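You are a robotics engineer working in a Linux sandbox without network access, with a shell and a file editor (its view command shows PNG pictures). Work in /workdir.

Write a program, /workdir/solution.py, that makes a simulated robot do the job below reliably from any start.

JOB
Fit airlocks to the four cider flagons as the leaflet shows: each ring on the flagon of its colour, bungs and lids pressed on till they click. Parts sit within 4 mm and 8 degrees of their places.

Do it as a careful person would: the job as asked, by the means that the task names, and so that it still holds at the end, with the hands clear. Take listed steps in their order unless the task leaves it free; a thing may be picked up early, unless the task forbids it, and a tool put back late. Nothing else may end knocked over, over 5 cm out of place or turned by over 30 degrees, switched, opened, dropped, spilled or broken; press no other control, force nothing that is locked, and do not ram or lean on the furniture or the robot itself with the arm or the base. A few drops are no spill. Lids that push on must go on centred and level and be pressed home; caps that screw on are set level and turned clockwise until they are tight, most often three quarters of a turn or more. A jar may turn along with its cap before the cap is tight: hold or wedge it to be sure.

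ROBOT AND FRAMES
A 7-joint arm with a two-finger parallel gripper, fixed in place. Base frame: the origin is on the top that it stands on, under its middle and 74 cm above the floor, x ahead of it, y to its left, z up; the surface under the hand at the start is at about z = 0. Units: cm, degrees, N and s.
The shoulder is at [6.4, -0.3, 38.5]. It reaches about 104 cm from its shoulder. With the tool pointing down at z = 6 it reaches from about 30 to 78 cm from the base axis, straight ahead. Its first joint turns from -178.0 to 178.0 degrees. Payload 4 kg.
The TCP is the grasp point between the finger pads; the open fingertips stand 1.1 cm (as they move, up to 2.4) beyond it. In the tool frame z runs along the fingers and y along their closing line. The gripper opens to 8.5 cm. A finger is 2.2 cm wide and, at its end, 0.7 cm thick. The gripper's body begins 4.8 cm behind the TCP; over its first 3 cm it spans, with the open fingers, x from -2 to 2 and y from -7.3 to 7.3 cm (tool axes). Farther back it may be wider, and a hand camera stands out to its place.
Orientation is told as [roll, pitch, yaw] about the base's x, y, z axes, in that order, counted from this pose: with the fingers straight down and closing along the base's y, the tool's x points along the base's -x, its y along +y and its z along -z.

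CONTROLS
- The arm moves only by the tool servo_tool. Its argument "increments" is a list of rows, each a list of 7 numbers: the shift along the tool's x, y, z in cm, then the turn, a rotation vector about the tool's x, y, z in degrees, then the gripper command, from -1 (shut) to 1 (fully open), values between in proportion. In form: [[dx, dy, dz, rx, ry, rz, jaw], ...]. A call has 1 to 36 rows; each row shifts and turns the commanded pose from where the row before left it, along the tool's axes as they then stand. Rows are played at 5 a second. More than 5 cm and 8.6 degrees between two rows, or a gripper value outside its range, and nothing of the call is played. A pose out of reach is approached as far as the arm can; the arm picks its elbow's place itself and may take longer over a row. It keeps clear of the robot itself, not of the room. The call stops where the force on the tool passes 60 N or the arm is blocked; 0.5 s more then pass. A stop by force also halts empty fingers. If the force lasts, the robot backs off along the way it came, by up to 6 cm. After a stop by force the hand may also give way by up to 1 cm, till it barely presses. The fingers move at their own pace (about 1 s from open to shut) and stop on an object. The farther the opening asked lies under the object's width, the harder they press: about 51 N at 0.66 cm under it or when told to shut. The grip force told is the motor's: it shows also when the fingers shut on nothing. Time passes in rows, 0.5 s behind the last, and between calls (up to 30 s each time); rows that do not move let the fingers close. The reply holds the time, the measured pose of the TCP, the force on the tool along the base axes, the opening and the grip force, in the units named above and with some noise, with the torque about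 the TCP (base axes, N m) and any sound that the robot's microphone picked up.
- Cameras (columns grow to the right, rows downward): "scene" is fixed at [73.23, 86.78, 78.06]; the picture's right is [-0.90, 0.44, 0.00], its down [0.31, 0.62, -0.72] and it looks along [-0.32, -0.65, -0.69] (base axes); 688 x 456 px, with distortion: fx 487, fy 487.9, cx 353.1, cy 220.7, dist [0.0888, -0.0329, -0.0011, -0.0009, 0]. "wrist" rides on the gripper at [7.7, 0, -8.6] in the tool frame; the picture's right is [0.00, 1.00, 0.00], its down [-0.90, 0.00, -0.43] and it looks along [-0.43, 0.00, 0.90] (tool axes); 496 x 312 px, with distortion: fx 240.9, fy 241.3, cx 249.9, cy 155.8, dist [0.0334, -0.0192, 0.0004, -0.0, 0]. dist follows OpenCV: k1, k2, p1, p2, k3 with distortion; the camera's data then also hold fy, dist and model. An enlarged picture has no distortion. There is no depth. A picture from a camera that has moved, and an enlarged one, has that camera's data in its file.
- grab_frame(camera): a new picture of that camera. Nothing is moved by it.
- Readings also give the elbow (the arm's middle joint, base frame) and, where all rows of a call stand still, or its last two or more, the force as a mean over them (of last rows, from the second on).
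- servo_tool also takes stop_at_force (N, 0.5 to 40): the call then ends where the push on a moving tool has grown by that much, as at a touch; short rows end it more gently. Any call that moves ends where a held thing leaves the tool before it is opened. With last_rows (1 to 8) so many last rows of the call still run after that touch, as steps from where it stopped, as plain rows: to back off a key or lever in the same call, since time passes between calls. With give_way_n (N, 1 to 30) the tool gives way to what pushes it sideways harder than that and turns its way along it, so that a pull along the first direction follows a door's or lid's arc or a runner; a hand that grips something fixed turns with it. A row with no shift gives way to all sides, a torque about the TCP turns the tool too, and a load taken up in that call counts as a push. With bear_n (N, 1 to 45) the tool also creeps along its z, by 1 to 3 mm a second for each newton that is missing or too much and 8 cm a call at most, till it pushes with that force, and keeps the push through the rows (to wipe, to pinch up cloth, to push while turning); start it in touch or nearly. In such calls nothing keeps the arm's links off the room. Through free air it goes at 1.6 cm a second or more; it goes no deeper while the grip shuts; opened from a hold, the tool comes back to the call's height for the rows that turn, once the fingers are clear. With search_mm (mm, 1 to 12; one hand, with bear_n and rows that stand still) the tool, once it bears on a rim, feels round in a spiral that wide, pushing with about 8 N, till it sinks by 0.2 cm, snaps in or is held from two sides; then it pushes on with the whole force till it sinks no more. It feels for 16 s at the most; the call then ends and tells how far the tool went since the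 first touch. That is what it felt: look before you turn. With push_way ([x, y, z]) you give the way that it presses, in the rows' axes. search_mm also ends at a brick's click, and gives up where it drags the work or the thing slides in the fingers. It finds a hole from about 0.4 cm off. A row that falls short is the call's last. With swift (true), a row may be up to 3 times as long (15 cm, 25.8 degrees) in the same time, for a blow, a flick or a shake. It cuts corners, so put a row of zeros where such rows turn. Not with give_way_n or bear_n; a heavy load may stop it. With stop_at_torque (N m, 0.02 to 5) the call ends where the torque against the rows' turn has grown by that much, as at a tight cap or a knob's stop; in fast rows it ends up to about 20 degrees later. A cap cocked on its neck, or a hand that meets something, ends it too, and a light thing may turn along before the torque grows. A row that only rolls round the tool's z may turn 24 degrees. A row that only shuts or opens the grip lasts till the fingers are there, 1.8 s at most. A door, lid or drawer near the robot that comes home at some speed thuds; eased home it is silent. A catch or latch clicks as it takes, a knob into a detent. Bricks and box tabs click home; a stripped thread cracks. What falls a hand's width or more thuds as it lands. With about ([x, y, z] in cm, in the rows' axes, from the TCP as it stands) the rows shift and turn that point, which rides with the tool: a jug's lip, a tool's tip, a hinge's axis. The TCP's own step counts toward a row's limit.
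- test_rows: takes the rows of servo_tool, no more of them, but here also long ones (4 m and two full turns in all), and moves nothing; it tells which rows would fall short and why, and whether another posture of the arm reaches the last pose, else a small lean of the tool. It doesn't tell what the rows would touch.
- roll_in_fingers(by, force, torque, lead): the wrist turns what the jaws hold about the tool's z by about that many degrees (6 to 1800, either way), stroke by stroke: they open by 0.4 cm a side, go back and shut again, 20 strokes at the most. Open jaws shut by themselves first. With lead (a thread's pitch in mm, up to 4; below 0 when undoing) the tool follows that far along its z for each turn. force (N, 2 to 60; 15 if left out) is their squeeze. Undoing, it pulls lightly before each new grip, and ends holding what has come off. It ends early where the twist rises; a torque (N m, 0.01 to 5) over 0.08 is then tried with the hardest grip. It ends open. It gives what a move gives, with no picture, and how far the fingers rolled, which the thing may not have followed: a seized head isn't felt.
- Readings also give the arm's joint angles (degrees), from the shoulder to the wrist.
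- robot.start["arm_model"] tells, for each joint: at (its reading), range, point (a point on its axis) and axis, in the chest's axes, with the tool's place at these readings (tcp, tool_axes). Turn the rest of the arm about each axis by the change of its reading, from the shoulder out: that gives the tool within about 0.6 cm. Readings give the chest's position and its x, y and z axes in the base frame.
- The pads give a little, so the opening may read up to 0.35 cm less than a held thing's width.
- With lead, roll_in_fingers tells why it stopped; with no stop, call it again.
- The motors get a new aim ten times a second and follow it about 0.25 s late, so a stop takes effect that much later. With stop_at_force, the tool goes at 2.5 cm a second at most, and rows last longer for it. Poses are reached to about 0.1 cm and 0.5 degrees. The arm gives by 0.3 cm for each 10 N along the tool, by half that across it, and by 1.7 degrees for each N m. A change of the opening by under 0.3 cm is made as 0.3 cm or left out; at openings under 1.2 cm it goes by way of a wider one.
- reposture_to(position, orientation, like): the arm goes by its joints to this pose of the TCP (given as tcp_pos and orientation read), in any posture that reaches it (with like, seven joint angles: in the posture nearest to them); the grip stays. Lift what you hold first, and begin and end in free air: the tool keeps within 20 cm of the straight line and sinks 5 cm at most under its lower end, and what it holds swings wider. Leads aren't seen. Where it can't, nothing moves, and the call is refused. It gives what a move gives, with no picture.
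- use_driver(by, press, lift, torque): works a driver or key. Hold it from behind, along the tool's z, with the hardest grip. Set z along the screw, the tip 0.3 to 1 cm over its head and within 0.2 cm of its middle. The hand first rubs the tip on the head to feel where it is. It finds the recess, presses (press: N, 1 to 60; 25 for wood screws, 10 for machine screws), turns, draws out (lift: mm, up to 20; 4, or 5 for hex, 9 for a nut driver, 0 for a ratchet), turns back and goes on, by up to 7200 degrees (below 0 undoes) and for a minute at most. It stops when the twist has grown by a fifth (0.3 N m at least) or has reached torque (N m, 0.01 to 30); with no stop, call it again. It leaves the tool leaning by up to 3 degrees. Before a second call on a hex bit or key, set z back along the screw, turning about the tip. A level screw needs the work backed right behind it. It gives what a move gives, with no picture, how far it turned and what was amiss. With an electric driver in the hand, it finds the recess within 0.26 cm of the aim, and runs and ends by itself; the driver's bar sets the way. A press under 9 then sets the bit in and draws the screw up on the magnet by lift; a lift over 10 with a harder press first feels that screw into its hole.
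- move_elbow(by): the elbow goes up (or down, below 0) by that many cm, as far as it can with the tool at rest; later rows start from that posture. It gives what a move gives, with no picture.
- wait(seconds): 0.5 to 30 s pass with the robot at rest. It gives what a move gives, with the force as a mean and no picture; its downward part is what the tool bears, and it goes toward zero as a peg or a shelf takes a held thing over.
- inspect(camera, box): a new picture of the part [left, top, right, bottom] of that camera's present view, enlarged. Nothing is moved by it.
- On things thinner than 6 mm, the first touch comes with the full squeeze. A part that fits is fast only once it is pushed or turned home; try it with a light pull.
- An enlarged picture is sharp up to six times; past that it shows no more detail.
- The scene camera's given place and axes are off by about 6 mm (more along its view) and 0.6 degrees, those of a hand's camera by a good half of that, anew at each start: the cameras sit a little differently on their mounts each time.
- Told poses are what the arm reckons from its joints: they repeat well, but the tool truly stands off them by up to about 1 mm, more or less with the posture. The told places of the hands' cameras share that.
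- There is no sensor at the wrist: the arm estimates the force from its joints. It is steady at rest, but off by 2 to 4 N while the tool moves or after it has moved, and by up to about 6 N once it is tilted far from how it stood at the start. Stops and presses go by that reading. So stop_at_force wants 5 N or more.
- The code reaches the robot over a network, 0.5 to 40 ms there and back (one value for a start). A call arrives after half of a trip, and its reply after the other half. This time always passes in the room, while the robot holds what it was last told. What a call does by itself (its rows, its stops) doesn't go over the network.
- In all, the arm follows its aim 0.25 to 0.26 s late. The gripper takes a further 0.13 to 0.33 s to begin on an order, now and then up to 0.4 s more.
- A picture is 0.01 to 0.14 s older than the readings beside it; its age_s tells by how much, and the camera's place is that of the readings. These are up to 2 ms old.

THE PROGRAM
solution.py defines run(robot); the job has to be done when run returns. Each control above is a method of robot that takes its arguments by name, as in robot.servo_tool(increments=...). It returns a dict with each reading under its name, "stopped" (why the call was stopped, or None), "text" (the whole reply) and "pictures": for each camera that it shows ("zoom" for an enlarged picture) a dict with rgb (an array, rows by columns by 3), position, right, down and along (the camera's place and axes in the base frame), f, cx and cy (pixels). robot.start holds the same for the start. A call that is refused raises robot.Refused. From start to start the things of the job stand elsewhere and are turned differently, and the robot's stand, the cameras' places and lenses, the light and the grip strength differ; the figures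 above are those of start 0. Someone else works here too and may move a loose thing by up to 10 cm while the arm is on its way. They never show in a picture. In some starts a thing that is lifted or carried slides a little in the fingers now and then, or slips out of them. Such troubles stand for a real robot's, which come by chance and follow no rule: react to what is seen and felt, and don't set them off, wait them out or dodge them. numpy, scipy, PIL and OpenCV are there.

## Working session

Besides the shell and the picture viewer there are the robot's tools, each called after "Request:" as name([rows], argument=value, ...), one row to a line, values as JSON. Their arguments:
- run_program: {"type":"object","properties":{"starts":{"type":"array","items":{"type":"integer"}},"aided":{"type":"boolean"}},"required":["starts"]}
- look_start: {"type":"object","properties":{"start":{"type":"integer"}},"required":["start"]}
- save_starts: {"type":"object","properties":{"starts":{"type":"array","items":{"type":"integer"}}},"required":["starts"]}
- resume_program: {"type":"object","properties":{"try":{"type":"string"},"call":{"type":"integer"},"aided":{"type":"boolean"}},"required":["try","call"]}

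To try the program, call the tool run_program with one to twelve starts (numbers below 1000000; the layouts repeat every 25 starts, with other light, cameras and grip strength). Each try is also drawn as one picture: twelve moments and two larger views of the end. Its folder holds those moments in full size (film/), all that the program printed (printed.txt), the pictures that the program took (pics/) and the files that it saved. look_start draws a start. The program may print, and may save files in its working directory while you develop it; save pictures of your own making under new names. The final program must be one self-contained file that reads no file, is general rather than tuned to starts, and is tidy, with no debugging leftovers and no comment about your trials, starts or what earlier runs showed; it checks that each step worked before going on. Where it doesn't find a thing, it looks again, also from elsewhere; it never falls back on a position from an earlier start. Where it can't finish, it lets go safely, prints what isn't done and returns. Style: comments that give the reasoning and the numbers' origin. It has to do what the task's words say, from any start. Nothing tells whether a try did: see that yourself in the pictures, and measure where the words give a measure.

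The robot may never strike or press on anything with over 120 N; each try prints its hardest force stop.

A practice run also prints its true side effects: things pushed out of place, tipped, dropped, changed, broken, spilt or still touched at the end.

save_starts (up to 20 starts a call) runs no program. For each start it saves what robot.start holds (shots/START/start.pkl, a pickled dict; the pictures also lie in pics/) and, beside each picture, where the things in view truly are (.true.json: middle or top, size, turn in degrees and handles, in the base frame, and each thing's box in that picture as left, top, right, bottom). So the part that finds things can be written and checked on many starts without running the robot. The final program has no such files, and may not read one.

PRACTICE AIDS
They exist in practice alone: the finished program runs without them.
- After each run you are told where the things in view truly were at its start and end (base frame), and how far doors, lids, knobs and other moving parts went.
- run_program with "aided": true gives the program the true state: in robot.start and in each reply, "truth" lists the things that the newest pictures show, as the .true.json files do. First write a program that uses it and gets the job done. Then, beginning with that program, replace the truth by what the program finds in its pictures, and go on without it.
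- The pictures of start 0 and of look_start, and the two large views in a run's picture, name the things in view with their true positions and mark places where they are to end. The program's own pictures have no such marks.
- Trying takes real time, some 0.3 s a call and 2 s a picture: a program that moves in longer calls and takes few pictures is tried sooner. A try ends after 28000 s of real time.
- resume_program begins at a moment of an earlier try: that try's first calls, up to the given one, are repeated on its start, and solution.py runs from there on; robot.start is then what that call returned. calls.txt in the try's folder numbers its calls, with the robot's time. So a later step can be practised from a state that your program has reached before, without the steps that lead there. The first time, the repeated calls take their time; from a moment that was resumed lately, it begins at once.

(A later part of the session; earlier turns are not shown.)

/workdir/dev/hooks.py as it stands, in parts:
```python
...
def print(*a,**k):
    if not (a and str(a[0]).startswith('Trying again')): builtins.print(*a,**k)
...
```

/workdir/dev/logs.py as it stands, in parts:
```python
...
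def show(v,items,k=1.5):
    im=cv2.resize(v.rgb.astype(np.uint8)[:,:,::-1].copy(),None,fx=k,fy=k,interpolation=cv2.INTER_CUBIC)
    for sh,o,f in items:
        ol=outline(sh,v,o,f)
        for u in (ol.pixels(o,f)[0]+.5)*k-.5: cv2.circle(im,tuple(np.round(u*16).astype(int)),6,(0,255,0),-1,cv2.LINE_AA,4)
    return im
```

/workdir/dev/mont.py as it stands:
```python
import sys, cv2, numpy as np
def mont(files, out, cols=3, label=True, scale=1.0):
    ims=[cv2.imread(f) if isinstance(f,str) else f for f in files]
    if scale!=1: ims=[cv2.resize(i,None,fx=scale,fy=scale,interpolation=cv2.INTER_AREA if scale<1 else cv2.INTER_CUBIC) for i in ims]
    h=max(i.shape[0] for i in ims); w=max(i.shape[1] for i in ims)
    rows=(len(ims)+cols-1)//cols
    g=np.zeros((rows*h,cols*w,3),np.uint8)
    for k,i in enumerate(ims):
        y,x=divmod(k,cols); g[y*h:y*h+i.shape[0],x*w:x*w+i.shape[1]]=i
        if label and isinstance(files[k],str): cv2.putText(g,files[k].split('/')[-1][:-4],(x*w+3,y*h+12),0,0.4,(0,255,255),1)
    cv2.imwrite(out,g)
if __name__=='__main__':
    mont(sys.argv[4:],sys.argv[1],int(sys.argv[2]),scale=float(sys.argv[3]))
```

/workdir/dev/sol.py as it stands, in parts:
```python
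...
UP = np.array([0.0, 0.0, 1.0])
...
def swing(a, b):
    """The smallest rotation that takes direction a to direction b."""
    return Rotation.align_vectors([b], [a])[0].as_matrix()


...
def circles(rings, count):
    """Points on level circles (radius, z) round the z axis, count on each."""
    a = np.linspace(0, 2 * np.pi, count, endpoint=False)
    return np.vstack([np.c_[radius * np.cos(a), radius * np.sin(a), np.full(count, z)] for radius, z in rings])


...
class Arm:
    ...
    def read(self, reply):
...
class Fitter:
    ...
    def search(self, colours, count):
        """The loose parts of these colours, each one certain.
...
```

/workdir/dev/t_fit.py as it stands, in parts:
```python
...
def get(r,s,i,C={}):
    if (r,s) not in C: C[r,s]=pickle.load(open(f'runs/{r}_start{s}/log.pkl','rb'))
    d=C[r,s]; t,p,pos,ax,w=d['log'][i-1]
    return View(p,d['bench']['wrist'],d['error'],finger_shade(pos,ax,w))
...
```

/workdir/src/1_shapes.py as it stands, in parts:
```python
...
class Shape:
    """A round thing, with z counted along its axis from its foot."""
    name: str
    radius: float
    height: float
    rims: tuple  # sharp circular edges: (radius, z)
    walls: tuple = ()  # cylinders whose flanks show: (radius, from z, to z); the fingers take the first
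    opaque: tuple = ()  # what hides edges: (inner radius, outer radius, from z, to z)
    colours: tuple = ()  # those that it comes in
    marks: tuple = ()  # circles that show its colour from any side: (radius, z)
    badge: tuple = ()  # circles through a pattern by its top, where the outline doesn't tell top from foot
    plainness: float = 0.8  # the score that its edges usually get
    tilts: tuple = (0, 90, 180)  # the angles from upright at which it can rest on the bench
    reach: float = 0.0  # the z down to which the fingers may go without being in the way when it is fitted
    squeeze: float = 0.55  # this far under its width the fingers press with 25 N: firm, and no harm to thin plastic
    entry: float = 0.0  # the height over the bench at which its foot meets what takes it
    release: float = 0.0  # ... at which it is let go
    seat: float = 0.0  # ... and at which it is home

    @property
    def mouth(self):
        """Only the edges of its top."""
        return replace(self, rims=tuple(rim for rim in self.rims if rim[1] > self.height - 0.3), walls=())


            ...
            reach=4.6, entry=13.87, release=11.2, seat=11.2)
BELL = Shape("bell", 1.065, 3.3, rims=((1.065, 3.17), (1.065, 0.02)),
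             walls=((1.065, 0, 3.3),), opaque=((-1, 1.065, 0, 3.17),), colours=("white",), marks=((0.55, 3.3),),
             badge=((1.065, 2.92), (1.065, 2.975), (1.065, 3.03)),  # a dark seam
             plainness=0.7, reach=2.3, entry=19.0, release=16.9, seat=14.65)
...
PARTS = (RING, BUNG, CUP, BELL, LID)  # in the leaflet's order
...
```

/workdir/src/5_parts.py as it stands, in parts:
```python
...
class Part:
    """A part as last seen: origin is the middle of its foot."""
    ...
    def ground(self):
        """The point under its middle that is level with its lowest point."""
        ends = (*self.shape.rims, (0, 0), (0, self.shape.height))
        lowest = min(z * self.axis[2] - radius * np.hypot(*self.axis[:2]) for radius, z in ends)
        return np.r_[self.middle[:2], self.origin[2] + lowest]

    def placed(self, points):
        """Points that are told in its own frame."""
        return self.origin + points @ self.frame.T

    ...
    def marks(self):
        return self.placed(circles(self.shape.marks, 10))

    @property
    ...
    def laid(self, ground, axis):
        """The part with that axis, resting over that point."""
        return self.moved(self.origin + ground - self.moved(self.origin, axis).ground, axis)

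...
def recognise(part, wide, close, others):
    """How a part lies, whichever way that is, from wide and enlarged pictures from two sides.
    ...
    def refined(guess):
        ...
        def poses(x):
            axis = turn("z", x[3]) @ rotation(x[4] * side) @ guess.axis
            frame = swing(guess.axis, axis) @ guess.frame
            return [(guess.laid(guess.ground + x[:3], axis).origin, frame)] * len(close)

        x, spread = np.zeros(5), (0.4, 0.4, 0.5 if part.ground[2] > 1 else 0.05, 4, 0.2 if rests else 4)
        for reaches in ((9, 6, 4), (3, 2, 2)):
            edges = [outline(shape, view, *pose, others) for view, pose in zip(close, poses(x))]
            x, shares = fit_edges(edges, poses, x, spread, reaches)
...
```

```bash
cd /workdir && sed -n 250,510p src/7_job.py; cat dev/hooks.py dev/drop.py dev/t_rec.py dev/t_fit.py
```

```text
            raise Trouble(f"there is no place to put the {self.held} down")
        arm.travel(reach.pos + reach.back, reach.axes, bench.airspace())
        self.see_held()
        reach = best_reach(self.held, berth, bench.obstacles(), self.now, spins=[reach.spin]) or reach
        arm.settle(reach.pos + reach.back, reach.axes, 0.2)
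        arm.follow([(reach.pos + 0.8 * UP, reach.axes), (reach.pos - 0.1 * UP, reach.axes)], step=0.3, stop_at_force=7)
        note('put down',berth.origin,berth.tilt,arm.pos-reach.pos)
        bench.loose.append(self.let_go(reach.opening, reach.pos + reach.back).laid(berth.ground, berth.axis))

    def lower_anyhow(self):
        """Lowers the held part over a free place, fingers down, till it or they touch the bench, and lets go."""
        arm = self.arm
        for place, yaw in product(self.bench.free_places(), range(0, 360, 45)):
            axes, high, low = tool_axes(yaw, 0), place + 20 * UP, place + (fingertip(arm.width) + 0.2) * UP
            if reachable(posture(np.array([high, low]), np.array([axes, axes]))).all():
                arm.travel(high, axes, self.bench.airspace())
                arm.line(low, step=0.4, stop_at_force=7)
                part = self.let_go(arm.width + 2, high)
                self.bench.loose.append(part.laid(part.ground * [1, 1, 0], part.axis))
                return

    def empty_hand(self):
        """Puts down what is still in the fingers after a trouble: in a planned pose if it can, else as it comes."""
        for way in (lambda: self.put_down(self.berths(self.held)), self.lower_anyhow):
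            if self.arm.load is not None:
                with suppress(Trouble):
                    way()
        if self.arm.load is None:
            self.held = None

    def move(self, part):
        """Takes a loose part to a free place on the bench; tells whether there was a way to."""
        berths = self.berths(part)
        _, held, reach = best_grasp(part, holds(part) + makeshift_holds(part), self.bench.obstacles(part), self.now,
                                    lambda hold: self.best_berth(hold, berths)[0])
        note('move',part,part.middle,part.tilt,_)
        if held is not None:
            self.pick(part, held, reach)
            self.put_down(berths)
        return held is not None

    # ----- Setting on -----

    def look_at_flagon(self, flagon, reach):
        """Carries the part to where the camera shows the flagon's mouth beside it, and measures both.

        With the hand turned as it will be, the errors of the arm and the camera are the same for both, and drop out.
        """
        arm = self.arm
        mouth = next((p for p in flagon.fitted[::-1] if p.shape in (CUP, BUNG)), Part(NECK, "", flagon.place, UP))
        rim = mouth.origin + circles([(2, mouth.shape.height)], 12)
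        aside, airspace = unit(np.cross(reach.axes[:, 1], UP)), self.bench.airspace()
        for shift, lift in product((4, 6, 8, -5, -8), (-1.5, 1.5)):
            pos = reach.pos + reach.back + shift * aside + lift * UP
            others = self.bench.fixtures(flagon) + self.held.carried(pos, reach.axes).body
            if (reachable(posture(pos, reach.axes)) and airspace.clearance(pos, reach.axes, arm.width, arm.load) > 1.5
                    and not hidden(self.eyes.imagine(pos, reach.axes, arm.width), rim, others).any()):
                arm.travel(pos, reach.axes, airspace)
                seen, share = measure(mouth, self.eyes.close(rim, 1.2), others, np.eye(3), mouth.middle,
                                      (0.6, 0.6, 0.01, 0.01, 0.01), mouth.shape.mouth)
                note('target',shift,lift,seen.origin-mouth.origin,share,data=(mouth,seen))
                if share > 0.5:
                    mouth.origin, flagon.place = seen.origin, seen.origin * [1, 1, 0]
                break
        arm.travel(reach.pos + reach.back - 2 * UP, reach.axes, airspace)
        self.see_held()

    def set_on(self, flagon):
        """Lowers the held part onto a flagon by feel, and lets go of it once it is in."""
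        arm, shape = self.arm, self.held.shape
        depth = shape.entry - shape.release

        def short():
            return self.held.carried(arm.pos, arm.axes).origin[2] - shape.release

        for attempt in range(4):
            reach = self.reach_flagon(self.held, flagon)
            if reach is not None:
                self.look_at_flagon(flagon, reach)
                reach = self.reach_flagon(self.held, flagon, [reach.spin])
            if reach is None:
                continue
            arm.settle(reach.pos + (depth + 0.7) * UP, reach.axes, 0.13)
            arm.line(reach.pos - (0 if shape is BELL else 0.25) * UP, step=0.2, stop_at_force=8)
            note('down',arm.reply['stopped'] and 'stop',arm.pos-reach.pos,arm.force,arm.width,arm.clicks)
            if 0.4 < short() < depth + 0.3 and (shape in (BUNG, CUP) or attempt and shape is not BELL):
                arm.feel_down(12)  # a plug and a stem rub in their holes; from about 16 N the part slides in the grip
                note('feel',arm.pos-reach.pos,arm.force,text=arm.reply['text'])
                self.see_held(core(flagon))
            if short() < min(0.7, 0.55 * depth):
                return self.let_go(reach.opening, reach.pos + reach.back + 2 * UP)
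            arm.line(reach.pos + reach.back)
        raise Trouble(f"the {self.held} doesn't go on")

    def press(self, part, flagon):
        """Presses a bung or a lid with the fingertips until it clicks."""
        arm, opening = self.arm, 1.3
        # Both tips come down side by side on its top; where the arm can't stand upright, on their leading corners.
        for slant in (0, -10, 10, -20, 20, -30, 30):
            axes = tool_axes(0, slant)
            tips = (part.shape.height + 1.1 * abs(axes[0, 2])) * UP + np.sign(slant) * np.array([0.8, 0, 0])
            held = replace(part, origin=np.zeros(3), axis=UP, span=2 * part.shape.radius)
            held = held.held(tips - fingertip(opening) * axes[:, 2], axes)
            reach = best_reach(held, part.moved(part.origin, UP), self.bench.obstacles(flagon), self.now, rise=3)
            if reach:
                break
        else:
            raise Trouble(f"the fingers can't get onto the {part}")
        arm.grip(opening)
        arm.travel(reach.pos + reach.back, reach.axes, self.bench.airspace() + part.body)
        arm.settle(reach.pos + 0.7 * UP, reach.axes, 0.15)
        rest, clicks = arm.force[2], arm.clicks
        arm.line(reach.pos - 1.5 * UP, step=0.2, stop_at_force=8)
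        # The arm gives by 0.3 cm for each 10 N, so the push grows by 7 N a step. Push fits take 45 N at the most.
        for _ in range(18):
            if arm.clicks > clicks or arm.force[2] - rest > 51 or arm.pos[2] < reach.pos[2] - 1.6:
                break
            arm.line(arm.aim[0] - 0.2 * UP)
        note('press',slant,arm.pos-reach.pos,arm.force[2]-rest,arm.clicks-clicks,'top',arm.pos[2]-fingertip(arm.width),arm.reply['stopped'])
        arm.line(reach.pos + 7 * UP)
        arm.grip(6)

    def see_fitted(self, part, flagon):
        """The part as it sits on a flagon, seen from where the hand is or else from other sides; None if it isn't there."""
        shape, home = part.shape, part.moved(flagon.place + part.shape.seat * UP, UP)
        edges = shape.mouth if shape is BELL else shape
        others = core(flagon) if shape in (RING, CUP) else None
        share, best = 0.0, None
        for lean, rises in ((None, [0]), (20, [0, 0.8, 1.6, 2.4]), (40, [0, 0.8, 1.6, 2.4])):
            if lean and not self.eyes.go_and_face(home.middle, 21, self.bench, lean):
                continue
            view = self.eyes.close(home.balls[:, :3], 1.6 + max(rises) / 2)
            for rise in rises:
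                seen = home.moved(home.origin + rise * UP)
                for ways, spread in (([0, 1, 2], (0.7, 0.7, 0.4, 0.01, 0.01)), ([0, 2, 1], (0.2, 0.2, 0.2, 2.9, 2.9))):
                    seen, found = measure(seen, view, others, np.eye(3)[ways], seen.middle, spread, edges)
                share, best = max((share, best), (found - 0.04 * rise, seen), key=lambda b: b[0])
            note('fitted',part,*([best.origin-home.origin,best.axis] if best else []),share,data=(home,best or home))
            if share > 0.68 and sits(best, flagon, 0.45):
                break
        return best if share > 0.6 else None  # a part that is there gets 0.7 or more, a flagon without it up to 0.55

    # ----- The steps -----

    def finish(self, part, flagon, clicks):
        """Checks a part that was left on a flagon, presses it home if it is one that clicks, and tells if it is done.

        clicks is how many had been heard before it went on.
        """
        shape, seen, presses = part.shape, self.see_fitted(part, flagon), 0
        while shape in (BUNG, LID) and self.arm.clicks == clicks and presses < 3:
            if not (seen and sits(seen, flagon, 0.6 * (shape.entry - shape.seat))):
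                break
            self.press(seen, flagon)
            seen, presses = self.see_fitted(part, flagon), presses + 1
        if shape in (BUNG, LID):  # one that sits well and stays silent under three full presses has clicked before
            home = self.arm.clicks > clicks or presses == 3 and seen and sits(seen, flagon, 0.25)
        else:
            home = seen and sits(seen, flagon, 0.45)
        if home and takes(flagon, part):
            flagon.fitted.append(part.moved(flagon.place + shape.seat * UP, UP))
            self.bench.felt = Obstacles()
            return True
        if seen:  # to be taken off and set on anew
            self.bench.loose.append(replace(seen, score=1.0, detail=2 * ENLARGED, certain=True))
        return False

    def fit_one(self, parts):
        """Takes one of the parts to a flagon, or else does what brings that nearer."""
        bench = self.bench
        # A part that lies needs the most room round the flagon, so it goes first.
        parts = sorted(parts, key=lambda p: (p.tries, p.upright, -p.score))
        for part in parts:
            _, held, reach = self.direct(part)
            note('plan',part,part.middle,part.tilt,part.score,_)
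            if held is not None:
                flagon = self.best_flagon(held)[1]
                self.pick(part, held, reach)
                clicks = self.arm.clicks
                if not self.finish(self.set_on(flagon), flagon, clicks):
                    raise Trouble(f"the {part} isn't home")
                return
        # No one grasp will do: the part goes to a free place first, or else a neighbour that is in the way.
        near = sorted(((min(np.linalg.norm(other.middle - part.middle) for part in parts), other)
                       for other in bench.loose if other not in parts), key=lambda n: n[0])
        for part in parts + [other for distance, other in near if distance < 11]:
            if not part.certain:
                return self.examine(part)
            if self.move(part):
                return None
        bench.felt = Obstacles()
        for part in parts:
            part.certain, part.detail, part.tries = False, 0.0, part.tries + 1
        raise Trouble(f"the fingers can't get at the {parts[0]}")

    def fell_on(self, part, flagons):
        """Whether a part that went missing turns up on one of these flagons; if it can stay there, it is finished."""
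        for flagon in flagons:
            if len(flagon.fitted) == PARTS.index(part.shape):
                self.finish(part, flagon, self.arm.clicks)
                if len(flagon.fitted) > PARTS.index(part.shape) or any(p.certain and sits(p, flagon, 3) for p in self.bench.loose):
                    return True
        return False

    def step(self, shape):
        """One step of the leaflet, on all the flagons that are ready for it."""
        idle, lost = 0, None  # goes since a part was last fitted, and the part that has just slipped out
        while idle < 20 and self.held is None:
            waiting = [f for f in self.bench.flagons if len(f.fitted) == PARTS.index(shape)]
            if not waiting:
                return
            colours = [f.colour for f in waiting] if shape is RING else shape.colours
            try:
                if lost:
                    part, lost = lost, None
                    self.fell_on(part, [f for f in waiting if np.hypot(*(f.place - self.missed)[:2]) < 7])
                elif parts := self.search(colours, len(waiting)):
                    self.fit_one(parts)
                elif not self.fell_on(Part(shape, colours[0], np.zeros(3), UP), waiting):
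                    print(f"No {shape.name} for the {waiting[0].colour} flagon is to be found.")
                    return
            except Trouble as trouble:
                print(f"Trying again: {trouble}.")
                note('TROUBLE',trouble,self.arm.pos,text=self.arm.reply['text'])
                self.missed, lost = self.arm.pos, self.held if isinstance(trouble, Lost) else None
                self.empty_hand()
            idle = 0 if any(len(f.fitted) > PARTS.index(shape) for f in waiting) else idle + 1

    def stand_clear(self):
        """Leaves the hand empty and high over the bench."""
        self.empty_hand()
        pos, axes = tool_pose(self.arm.raised(self.arm.pos, self.arm.axes, 36))
        self.arm.travel(pos, axes, self.bench.airspace())


def run(robot):
    fitter = Fitter(robot)
    try:
        fitter.find_rig()
        fitter.survey()
        for shape in PARTS:
            fitter.step(shape)
        fitter.stand_clear()
    except Trouble as trouble:
        print(f"Stopping: {trouble}.")
    if fitter.bench is None:
        print("Not done: no airlock is fitted.")
        return
    for flagon in fitter.bench.flagons:
        if len(flagon.fitted) < len(PARTS):
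            print(f"Not done on the {flagon.colour} flagon:", ", ".join(s.name for s in PARTS[len(flagon.fitted):]))




import pickle,time,traceback
np.set_printoptions(precision=2,suppress=True,linewidth=200)
LOG=[]; OUT=open('dev.txt','w'); FIT=[]; DATA=[]; TRUTH=[]
SKIP=('t','tcp_pos','orientation','ft_force','mean force','wrist_torque','grip_width','finger_force','joint angles','elbow','chest position','chest axes')
import builtins
def print(*a,**k):
    if not (a and str(a[0]).startswith('Trying again')): builtins.print(*a,**k)
def note(*a,data=None,text=None):
    if a[0]=='examine' and TRUTH and TRUTH[-1][1]:
        m=data[1].middle; x=min(TRUTH[-1][1],key=lambda x:np.linalg.norm(x['centre']-m))
        a+=('TRUE',x['name'].split()[-1],round(float(np.linalg.norm(x['centre']-m)),2),x['tilt'])
    a=[round(float(x),2) if isinstance(x,(float,np.floating)) else (x[:70] if isinstance(x,str) else x) for x in a]
    if text: a.append([l[:330] for l in text.split('\n') if l.split(':')[0] not in SKIP and 'joints allow' not in l and not l.startswith('truth')])
    print(f"[{FIT[0].arm.reply['t']:.0f}|{len(LOG)}]" if FIT else '',*a,file=OUT,flush=True)
    if data: DATA.append((a[0],len(LOG),[(p.shape.name,p.colour,p.origin.copy(),p.axis.copy()) for p in data]))
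_wrap=Eyes.wrap
def _logged(self,picture):
    import sys
    fr=sys._getframe(2)
    p=dict(picture); p['rgb']=np.asarray(p['rgb'],np.uint8)
    LOG.append((fr.f_code.co_name,p,self.arm.pos,self.arm.axes,self.arm.width)); return _wrap(self,picture)
Eyes.wrap=_logged
class Spy:
    def __init__(s,r): s.r=r
    def __getattr__(s,n):
        f=getattr(s.r,n)
        if n not in('grab_frame','inspect'): return f
        def g(**k):
            o=f(**k); TRUTH.append((len(LOG)+1,o.get('truth'))); return o
        return g
_str=Arm.straighten
def _s(self,o): note('STRAIGHTEN',self.aim[0],self.pos,text=self.reply['text']); return _str(self,o)
Arm.straighten=_s
_read=Arm.read
def _r(self,reply):
    o=_read(self,reply)
    for l in reply.get('text','').split('\n'):
        if l.startswith('heard') and 'snap' not in l and FIT: note('HEARD',l,self.pos)
    return o
Arm.read=_r
_init=Fitter.__init__
def _i(self,r): _init(self,r); FIT.append(self)
Fitter.__init__=_i
_survey=Fitter.survey
def _sv(self):
    _survey(self); b=self.bench
    note('survey',self.eyes.error,[(x.colour,x.place[:2].round(1).tolist()) for x in b.flagons],[sum(p.shape is s for p in b.loose) for s in PARTS],[(str(p),p.middle.round(1).tolist(),round(float(p.score),2)) for p in b.loose if p.axis[2]<.9])
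Fitter.survey=_sv
_run=run
def run(robot):
    t=time.time()
    try: _run(Spy(robot))
    except Exception: print(traceback.format_exc(),file=OUT); print('CRASH')
    f=FIT[0]; note('real',time.time()-t,'cpu',time.process_time(),[len(x.fitted) for x in f.bench.flagons])
    pickle.dump(dict(log=LOG,data=DATA,truth=TRUTH,bench=f.eyes.bench,error=f.eyes.error,necks=[x.place for x in f.bench.flagons]),open('log.pkl','wb'))

RNG=np.random.default_rng(int(time.time()*1e3)%2**31); CD=[None]; PDROP=0.35
_pick=Fitter.pick
def _p(self,part,held,reach):
    CD[0]=int(RNG.integers(4,28)) if RNG.random()<PDROP*(1 if part.upright and part.tries==0 else .3) else None
    return _pick(self,part,held,reach)
Fitter.pick=_p
def _servo(s,increments,**k):
    arm=FIT[0].arm
    if arm.load is None or k or CD[0] is None:
        if k and arm.load is not None: CD[0]=None
        return s.r.servo_tool(increments=increments,**k)
    if CD[0]>=len(increments):
        CD[0]-=len(increments); return s.r.servo_tool(increments=increments)
    n=CD[0]; CD[0]=None; jaw=increments[0][6]; name=str(FIT[0].held); kind=FIT[0].held.shape.name
    rows=(increments[:n]+[r[:6]+[min(1,jaw+.3)] for r in (increments[n:]+[[0]*7]*3)[:3]])[-36:] if n<33 else increments[:33]+[[0]*6+[min(1,jaw+.3)]]*3
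    s.r.servo_tool(increments=rows)
    o=dict(s.r.servo_tool(increments=[[0]*6+[jaw]]*12)); o['stopped']='dropped by test'
    tr=s.r.grab_frame(camera='scene').get('truth') or []
    known=[p.middle for p in FIT[0].bench.loose]+[p.middle for f in FIT[0].bench.flagons for p in f.fitted]
    mid,ax=FIT[0].bench.row
    note('DROP',name,'from',((np.array(o['tcp_pos'])-mid)@ax).round().tolist(),[(x['name'].split()[-1],((x['centre']-mid)@ax).round(1).tolist(),x['tilt']) for x in tr if min(np.linalg.norm(x['centre']-m) for m in known)>1.0])
    return o
Spy.servo_tool=_servo
import sys; sys.path.insert(0,'/workdir/dev')
from t_fit import *
from multiprocessing import Pool
cases=[(3,179,BELL),(3,182,BELL),(9,171,BELL),(12,137,BELL),(12,142,BELL),(30,194,BELL),(9,205,LID),(9,207,LID),(3,76,BUNG),(3,63,BUNG),(3,48,BUNG),(12,120,BELL)]
def one(c):
    s,i,sh=c; v=get('011',s,i); w=get('011',s,i-1); g=v.on_level(v.size/2,1.2)[0]*[1,1,0]
    t=time.time(); p=recognise(Part(sh,sh.colours[0],g,UP),[w],[v],None)
    print(s,i,sh.name,p.middle,round(p.tilt),round(p.score,2),[round(float(q.badge_in(v,None)),2) for q in (p,p.flipped())] if sh.badge else '',round(time.time()-t,1))
    return cv2.resize(show(v,[(sh,p.origin,p.frame)],1),None,fx=.75,fy=.75,interpolation=cv2.INTER_AREA)
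if __name__=='__main__':
    mont(Pool(6).map(one,cases),'/tmp/m.png',4)
import sys; sys.path.insert(0,'/workdir/dev')
from logs import *
def get(r,s,i,C={}):
    if (r,s) not in C: C[r,s]=pickle.load(open(f'runs/{r}_start{s}/log.pkl','rb'))
    d=C[r,s]; t,p,pos,ax,w=d['log'][i-1]
    return View(p,d['bench']['wrist'],d['error'],finger_shade(pos,ax,w))
def profile(v,part,curves):
    "edge strength along the visible side of circles (r,z)"
    out=[]
    for r,z in curves:
        sh=replace(part.shape,rims=((r,z),),walls=())
        o=outline(sh,v,part.origin,part.frame)
        out.append(o.score(part.origin,part.frame,np.zeros((1,3)),1.0)[0] if len(o.points)>10 else 0)
    return np.array(out)
if __name__=='__main__':
    ims=[]
    for s,i in ((3,179),(3,182),(9,171),(12,137),(12,142),(30,194)):
        v=get('011',s,i); c=v.on_level(v.size/2,1.2)[0]; best=(0,None)
        sh=replace(BELL,rims=((1.065,3.15),(1.065,.05),(.92,3.3),(1.065,3.0),(.8,0.)),opaque=((-1,1.065,0.01,3.17),(-1,.92,0.01,3.3)))
        T=[]
        for b in range(0,360,6):
            ax=turn('z',b)[:,0]; o=np.r_[c[:2],1.065]-ax*1.65
            o,sc=best_shift(sh,v,o,frame_of(ax),1.2); T.append((sc,b,o,ax))
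        T.sort(key=lambda t:-t[0]); R=[]
        for sc,b,o,ax in T[:1]+[t for t in T if t[3]@T[0][3]<-.9][:1]:
            p=Part(sh,'white',o,ax); R.append(measure(p,v,None,np.eye(3),p.middle,(.2,.2,.1,3,.5)))
        R.sort(key=lambda r:-r[1]); p=R[0][0]; print(s,i,[round(r[1],2) for r in R],p.middle)
        zs=np.arange(2.8,3.25,.025); pr=profile(v,p,[(1.065,z) for z in zs]); print('  z',[(round(z,2),round(a,2)) for z,a,b,c in zip(zs[1:],pr[1:],pr,pr[2:]) if a>b and a>c])
        for z in (0,3.3):
            rs=np.arange(.6,1.1,.02); pr=profile(v,p,[(r,z) for r in rs]); print('  r',z,[(round(r,2),round(a,2)) for r,a,b,c in zip(rs[1:],pr[1:],pr,pr[2:]) if a>b and a>c and a>.15])
        ims.append(show(v,[(sh,p.origin,p.frame)],1))
    mont(ims,'/tmp/m.png',3)
```

```bash
cd /workdir && cat dev/logs.py dev/v2.py | head -70; grep -n "examine" runs/012_start*/dev.txt | grep bell | cut -c1-200; python3 dev/v2.py 4 012:6:352,353,354,355 012:8:262,263,264,265,286,287,288,289
```

```text
import sys,pickle,time,json; sys.path.insert(0,'/workdir/dev')
import sol; sol.note=lambda *a,**k:None
from sol import *
from mont import mont
np.set_printoptions(precision=3,suppress=True,linewidth=170)
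def views(path,tag,err=np.zeros(6)):
    d=pickle.load(open(path,'rb'))
    return [View(p,d['bench']['scene' if t=='scene' else 'wrist'],err,None if t=='scene' else finger_shade(pos,ax,w)) for t,p,pos,ax,w in d['log'] if t==tag],d
def show(v,items,k=1.5):
    im=cv2.resize(v.rgb.astype(np.uint8)[:,:,::-1].copy(),None,fx=k,fy=k,interpolation=cv2.INTER_CUBIC)
    for sh,o,f in items:
        ol=outline(sh,v,o,f)
        for u in (ol.pixels(o,f)[0]+.5)*k-.5: cv2.circle(im,tuple(np.round(u*16).astype(int)),6,(0,255,0),-1,cv2.LINE_AA,4)
    return im
import sys; sys.path.insert(0,'/workdir/dev')
from logs import *
# v2.py COLS run:start:idx,idx ...
ims=[]
for a in sys.argv[2:]:
    r,s,idx=a.split(':'); d=pickle.load(open(f'runs/{r}_start{s}/log.pkl','rb'))
    for i in map(int,idx.split(',')):
        t,p,pos,ax,w=d['log'][i-1]
        im=np.ascontiguousarray(p['rgb'][:,:,::-1]); cv2.putText(im,f's{s} {i} {t}',(3,14),0,.5,(0,255,255),1); ims.append(im)
mont(ims,'/tmp/m.png',int(sys.argv[1]))
runs/012_start12/dev.txt:203:[1194|157] examine bell [ 45.68 -12.15   1.65] 0.0 0.72 -> [ 45.78 -11.41   1.14] 89.65 0.75
runs/012_start12/dev.txt:224:[1293|173] examine bell [40.93 28.35  1.65] 0.0 1.12 -> [41.18 28.3   1.89] 0.7 0.74
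runs/012_start12/dev.txt:232:[1332|180] examine bell [63.98 -3.18  1.65] 0.0 1.31 -> [64.04 -3.24  1.76] 0.22 0.62
runs/012_start3/dev.txt:322:[2144|281] examine lid [39.44 67.86  2.05] 90.0 0.42 -> [37.67 69.89  2.03] 89.72 0.13 TRUE bell 39.19 0
runs/012_start3/dev.txt:329:[2222|290] examine lid [52.1  73.1   2.05] 90.0 0.36 -> [54.62 70.66  2.  ] 89.9 0.2 TRUE bell 29.54 0
runs/012_start30/dev.txt:173:[1268|137] examine bung [40.08 58.02  1.66] 71.0 0.38 -> [41.3  59.47  1.64] 71.01 0.15 TRUE bell 41.05 0
runs/012_start30/dev.txt:221:[1592|173] examine bell [ 35.9  -15.56   1.07] 90.0 0.79 -> [ 35.76 -15.6    1.18] 89.48 0.74 TRUE bell 0.22 90
runs/012_start6/dev.txt:304:[2076|248] examine bell [59.73 19.77  1.65] 0.0 1.28 -> [59.65 19.62  1.72] 4.35 0.61 TRUE bell 0.1 0
runs/012_start6/dev.txt:306:[2094|252] examine bell [ 51.58 -19.06   1.65] 0.0 1.15 -> [ 51.55 -19.06   1.77] 0.11 0.59 TRUE bell 0.09 0
runs/012_start6/dev.txt:314:[2130|259] examine bell [61.73  8.07  1.07] 90.0 0.9 -> [61.8   7.89  1.33] 89.96 0.69 TRUE bell 0.23 90
runs/012_start6/dev.txt:321:[2162|266] examine bell [60.57  8.39  1.65] 0.0 0.62 -> [61.28  8.27  1.16] 90.48 0.76 TRUE bell 0.2 90
runs/012_start6/dev.txt:331:[2213|275] examine bell [47.02 29.2   1.07] 90.0 0.64 -> [45.72 27.27  1.07] 86.86 0.26 TRUE bell 15.82 0
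runs/012_start6/dev.txt:358:[2359|294] examine bell [36.88 33.9   1.65] 0.0 0.65 -> [36.21 33.98  1.16] 89.44 0.66 TRUE bell 0.13 90
runs/012_start6/dev.txt:360:[2373|298] examine bell [39.88 33.07  1.65] 0.0 0.6 -> [39.84 32.95  1.55] 179.76 0.4 TRUE bell 0.45 180
runs/012_start6/dev.txt:374:[2446|310] examine bell [31.19 40.99  1.65] 0.0 0.72 -> [31.57 41.49  1.19] 88.34 0.7 TRUE bell 0.12 90
runs/012_start6/dev.txt:376:[2461|314] examine bell [39.55 33.38  1.65] 180.0 0.58 -> [39.51 33.    1.86] 9.07 0.37 TRUE bell 0.25 180
runs/012_start6/dev.txt:388:[2529|327] examine bell [31.91 40.87  1.06] 90.0 0.93 -> [32.03 41.01  1.19] 89.72 0.64 TRUE bell 0.15 90
runs/012_start6/dev.txt:390:[2544|331] examine bell [39.65 33.2   1.65] 180.0 0.83 -> [39.6  32.57  1.08] 89.98 0.36 TRUE bell 0.89 180
runs/012_start6/dev.txt:417:[2689|351] examine bell [40.75 28.68  1.06] 90.0 0.74 -> [40.01 31.27  1.01] 90.05 0.17 TRUE bell 2.12 180
runs/012_start6/dev.txt:419:[2705|355] examine bell [39.51 33.4   1.65] 180.0 0.55 -> [39.46 33.37  1.97] 164.31 0.35 TRUE bell 0.32 180
runs/012_start6/dev.txt:441:[2807|372] examine bell [39.26 33.    1.65] 0.0 0.59 -> [39.   33.85  0.99] 89.92 0.37 TRUE bell 1.08 180
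runs/012_start6/dev.txt:475:[3166|403] examine bell [39.94 33.01  1.65] 0.0 0.5 -> [39.54 33.07  1.89] 11.69 0.44 TRUE bell 0.24 180
runs/012_start8/dev.txt:316:[1660|250] examine bell [ 39.44 -30.33   1.07] 90.0 0.79 -> [ 39.5  -30.48   1.14] 89.78 0.5 TRUE bell 0.11 90
runs/012_start8/dev.txt:318:[1675|254] examine bell [40.74 -8.04  1.65] 0.0 0.64 -> [40.06 -7.9   1.3 ] 89.1 0.54 TRUE bell 0.23 90
runs/012_start8/dev.txt:336:[1791|265] examine bell [46.18 19.2   1.65] 0.0 0.53 -> [46.54 19.05  1.91] 8.47 0.37 TRUE bell 0.26 180
runs/012_start8/dev.txt:343:[1836|273] examine bell [ 39.13 -30.92   1.65] 0.0 0.73 -> [ 39.48 -30.49   1.31] 90.45 0.73 TRUE bell 0.22 90
runs/012_start8/dev.txt:349:[1881|280] examine bell [ 39.4  -31.1    1.31] 90.45 0.88 -> [ 39.42 -31.08   1.21] 90.05 0.68 TRUE bell 0.24 89
runs/012_start8/dev.txt:359:[1932|289] examine bell [ 27.42 -31.81   1.65] 0.0 0.62 -> [ 26.8  -31.86   1.1 ] 90.01 0.43 TRUE bell 0.11 90
runs/012_start8/dev.txt:370:[1988|299] examine bell [46.28 18.94  1.65] 0.0 0.61 -> [46.53 18.99  1.8 ] 6.42 0.38 TRUE bell 0.24 180
runs/012_start9/dev.txt:335:[2196|273] examine lid [31.54 41.33  0.65] 0.0 0.94 -> [31.57 41.4   0.8 ] 179.75 0.74 TRUE bell 19.66 0
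```

View /tmp/m.png

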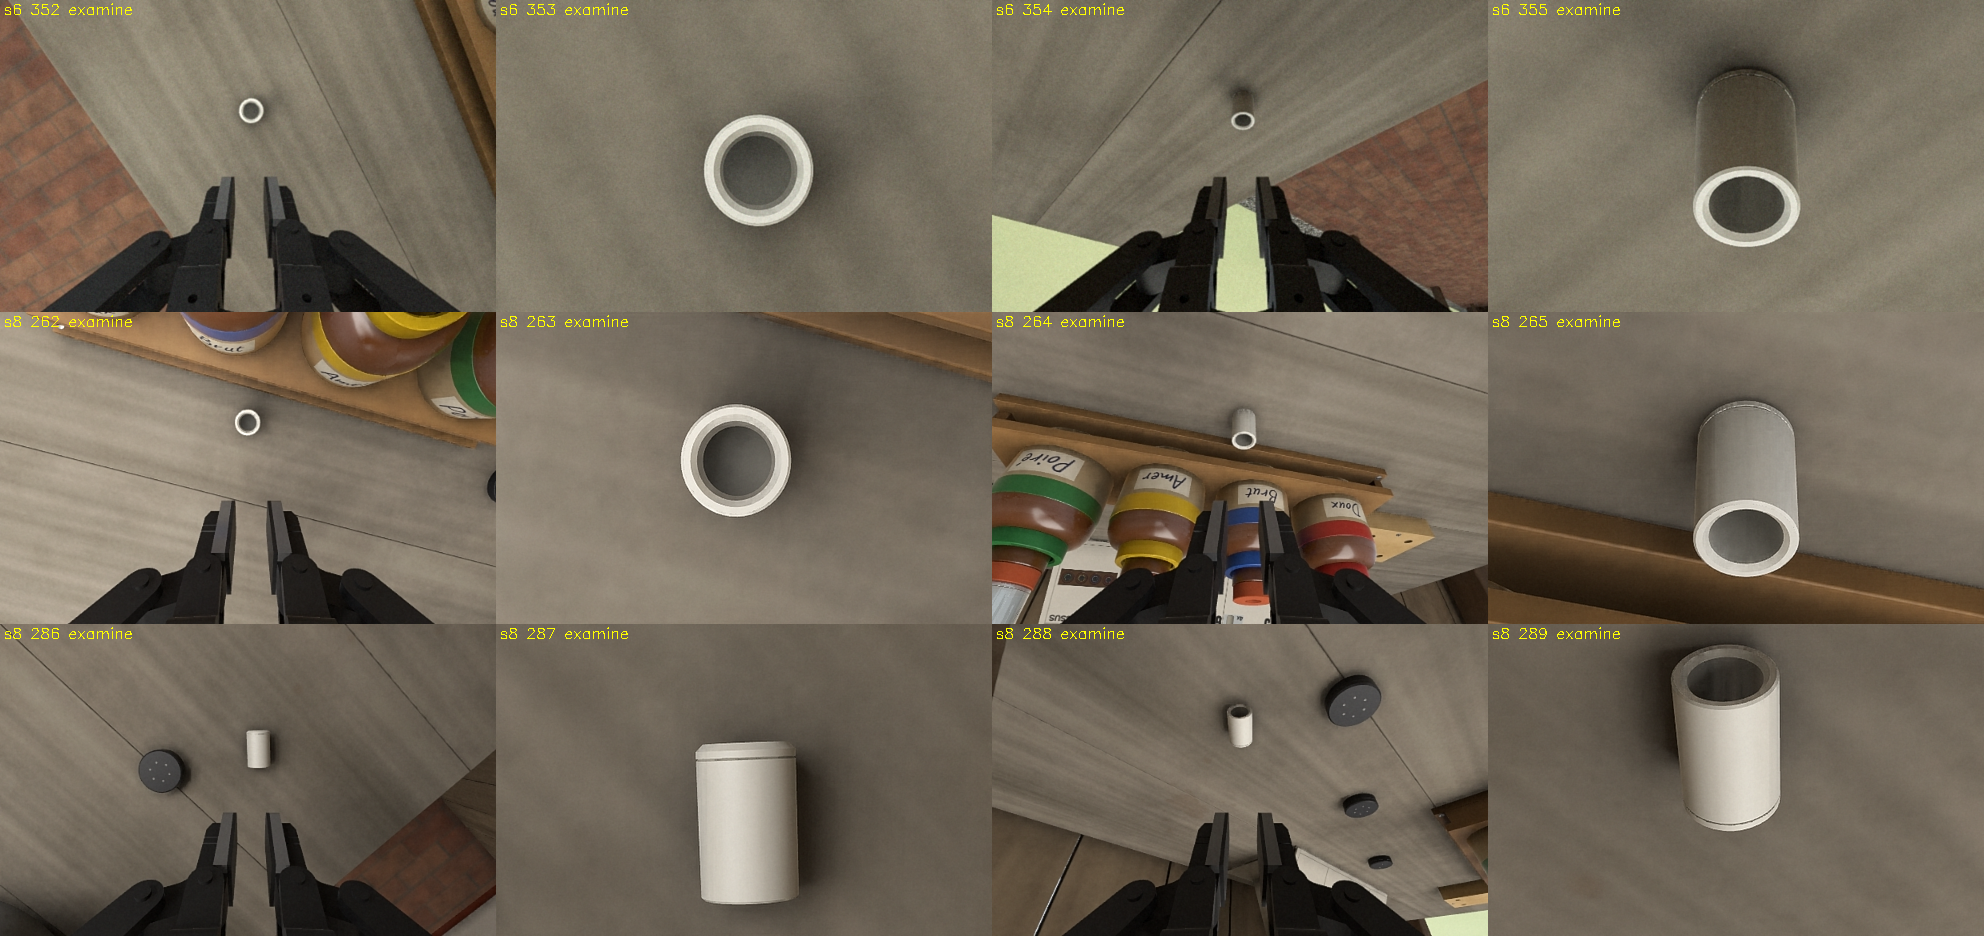

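```bash
cd /workdir && python3 - <<'E'
import re
def sub(f,a,b):
    s=open(f).read(); assert s.count(a)==1,(f,a,s.count(a)); open(f,'w').write(s.replace(a,b))
sub('src/1_shapes.py',"""    marks: tuple = ()  # circles that show its colour from any side: (radius, z)
""","""    marks: tuple = ()  # circles that show its colour from above: (radius, z)
    fallen_marks: tuple = ()  # the same for when it lies and for when it is upside down, if those are others
""")
sub('src/1_shapes.py',"""BELL = Shape("bell", 1.065, 3.3, rims=((1.065, 3.17), (1.065, 0.02)),
             walls=((1.065, 0, 3.3),), opaque=((-1, 1.065, 0, 3.17),), colours=("white",), marks=((0.55, 3.3),),
""","""BELL = Shape("bell", 1.065, 3.3, rims=((1.065, 3.17), (1.065, 0.02), (0.88, 0), (0.76, 0.12)),
             walls=((1.065, 0, 3.3),), opaque=((-1, 1.065, 0.12, 3.17), (0.88, 1.065, 0, 3.17)), colours=("white",),
             marks=((0.55, 3.3),), fallen_marks=(((0.4, 0.9), (0.4, 2.4)), ((0.95, 0),)),
""")
sub('src/5_parts.py',"""        return self.placed(circles(self.shape.marks, 10))
""","""        fallen = self.axis[2] < 0.5 and self.shape.fallen_marks
        return self.placed(circles(fallen[int(self.axis[2] < -0.5)] if fallen else self.shape.marks, 10))
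""")
sub('src/5_parts.py',"""            frame = swing(guess.axis, axis) @ guess.frame
            return [(guess.laid(guess.ground + x[:3], axis).origin, frame)] * len(close)

        x, spread = np.zeros(5), (0.4, 0.4, 0.5 if part.ground[2] > 1 else 0.05, 4, 0.2 if rests else 4)
        for reaches in ((9, 6, 4), (3, 2, 2)):
""","""            origin, frame = guess.laid(guess.ground + x[:3], axis).origin, swing(guess.axis, axis) @ guess.frame
            return [(origin, frame), (origin + x[5:], frame)][:len(close)]

        # The arm's errors differ from one side to the other, so the second picture may be off by a mm or two.
        x, spread = np.zeros(8), (0.4, 0.4, 0.5 if part.ground[2] > 1 else 0.001, 4, 0.2 if rests else 4, *[0.1] * 3)
        for reaches in ((11, 7, 4), (3, 2, 2)):
""")
E
dev/build.sh dev/hooks.py
cat > dev/t_rec2.py <<'E'
import sys; sys.path.insert(0,'/workdir/dev')
from t_fit import *
from multiprocessing import Pool
import re,glob
SH={s.name:s for s in PARTS}
cases=[]
for f in sorted(glob.glob('runs/012_start*/dev.txt')):
    s=int(re.search(r'start(\d+)',f)[1])
    for l in open(f):
        m=re.match(r'\[\d+\|(\d+)\] examine (?:(\w+) )?(ring|bung|cup|bell|lid) \[(.*?)\] (\S+) (\S+) -> \[(.*?)\] (\S+) (\S+)(.*)',l)
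        if m and m[3] in sys.argv[1:]: cases.append((s,int(m[1]),m[3],m[2],np.array(m[4].split(),float),m[8],m[9],m[10]))
def one(c):
    s,i,n,col,mid,t0,s0,rest=c; sh=SH[n]; d=None
    V=[get('012',s,k) for k in range(i-3,i+1)]
    if [('dist' in v.picture) for v in V]!=[True,False,True,False] and [v.focal[0]<300 for v in V]!=[True,False,True,False]: return None
    t=time.time(); p=recognise(Part(sh,col or sh.colours[0],mid*[1,1,0],UP),V[::2],V[1::2],None)
    print(s,i,n,'was',t0,s0,'now',p.middle,round(p.tilt),round(p.score,2),rest,round(time.time()-t,1),flush=True)
    return cv2.resize(show(V[3],[(sh,p.origin,p.frame)],1),None,fx=.5,fy=.5,interpolation=cv2.INTER_AREA)
if __name__=='__main__':
    mont([x for x in Pool(2).map(one,cases) if x is not None],'/tmp/m.png',7)
E
OMP_NUM_THREADS=1 python3 dev/t_rec2.py bell
```

```text
6 248 bell was 4.35 0.61 now [59.717 19.693  1.655] 180 0.51  TRUE bell 0.1 0 2.6
12 157 bell was 89.65 0.75 now [ 45.755 -11.554   1.076] 90 0.9  2.6
12 173 bell was 0.7 0.74 now [41.211 28.323  1.654] 180 0.56  2.7
6 252 bell was 0.11 0.59 now [ 51.624 -19.083   1.652] 180 0.52  TRUE bell 0.09 0 2.7
6 259 bell was 89.96 0.69 now [61.817  7.886  1.071] 90 0.85  TRUE bell 0.23 90 2.6
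12 180 bell was 0.22 0.62 now [63.953 -3.236  1.652] 180 0.49  2.7
6 266 bell was 90.48 0.76 now [61.177  8.272  1.071] 90 0.89  TRUE bell 0.2 90 2.7
30 173 bell was 89.48 0.74 now [ 35.837 -15.634   1.075] 90 0.88  TRUE bell 0.22 90 2.7
6 275 bell was 86.86 0.26 now [45.749 27.238  1.07 ] 90 0.23  TRUE bell 15.82 0 2.7
6 314 bell was 9.07 0.37 now [39.518 33.179  1.65 ] 180 0.96  TRUE bell 0.25 180 2.7
6 294 bell was 89.44 0.66 now [36.226 34.055  1.074] 90 0.84  TRUE bell 0.13 90 2.7
6 327 bell was 89.72 0.64 now [32.032 41.006  1.074] 90 0.75  TRUE bell 0.15 90 2.8
6 298 bell was 179.76 0.4 now [39.53  33.264  1.65 ] 180 0.93  TRUE bell 0.45 180 2.8
6 331 bell was 89.98 0.36 now [39.551 33.298  1.65 ] 180 0.98  TRUE bell 0.89 180 2.8
6 310 bell was 88.34 0.7 now [31.561 41.453  1.069] 90 0.82  TRUE bell 0.12 90 2.9
6 351 bell was 90.05 0.17 now [42.42  28.729  1.069] 90 0.12  TRUE bell 2.12 180 3.2
6 355 bell was 164.31 0.35 now [39.451 33.216  1.65 ] 180 0.94  TRUE bell 0.32 180 3.0
8 254 bell was 89.1 0.54 now [40.122 -7.922  1.072] 90 0.74  TRUE bell 0.23 90 3.0
6 372 bell was 89.92 0.37 now [39.12  33.277  1.651] 0 0.34  TRUE bell 1.08 180 3.0
8 265 bell was 8.47 0.37 now [46.572 19.169  1.65 ] 180 0.96  TRUE bell 0.26 180 3.1
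6 403 bell was 11.69 0.44 now [39.452 33.197  1.65 ] 180 0.94  TRUE bell 0.24 180 3.4
8 273 bell was 90.45 0.73 now [ 39.453 -30.526   1.067] 90 0.82  TRUE bell 0.22 90 3.0
8 250 bell was 89.78 0.5 now [ 39.459 -30.452   1.077] 90 0.82  TRUE bell 0.11 90 3.2
8 280 bell was 90.05 0.68 now [ 39.395 -31.054   1.078] 90 0.84  TRUE bell 0.24 89 3.0
8 289 bell was 90.01 0.43 now [ 26.892 -31.99    1.074] 90 0.75  TRUE bell 0.11 90 3.2
8 299 bell was 6.42 0.38 now [46.549 19.206  1.65 ] 180 0.98  TRUE bell 0.24 180 3.5
```

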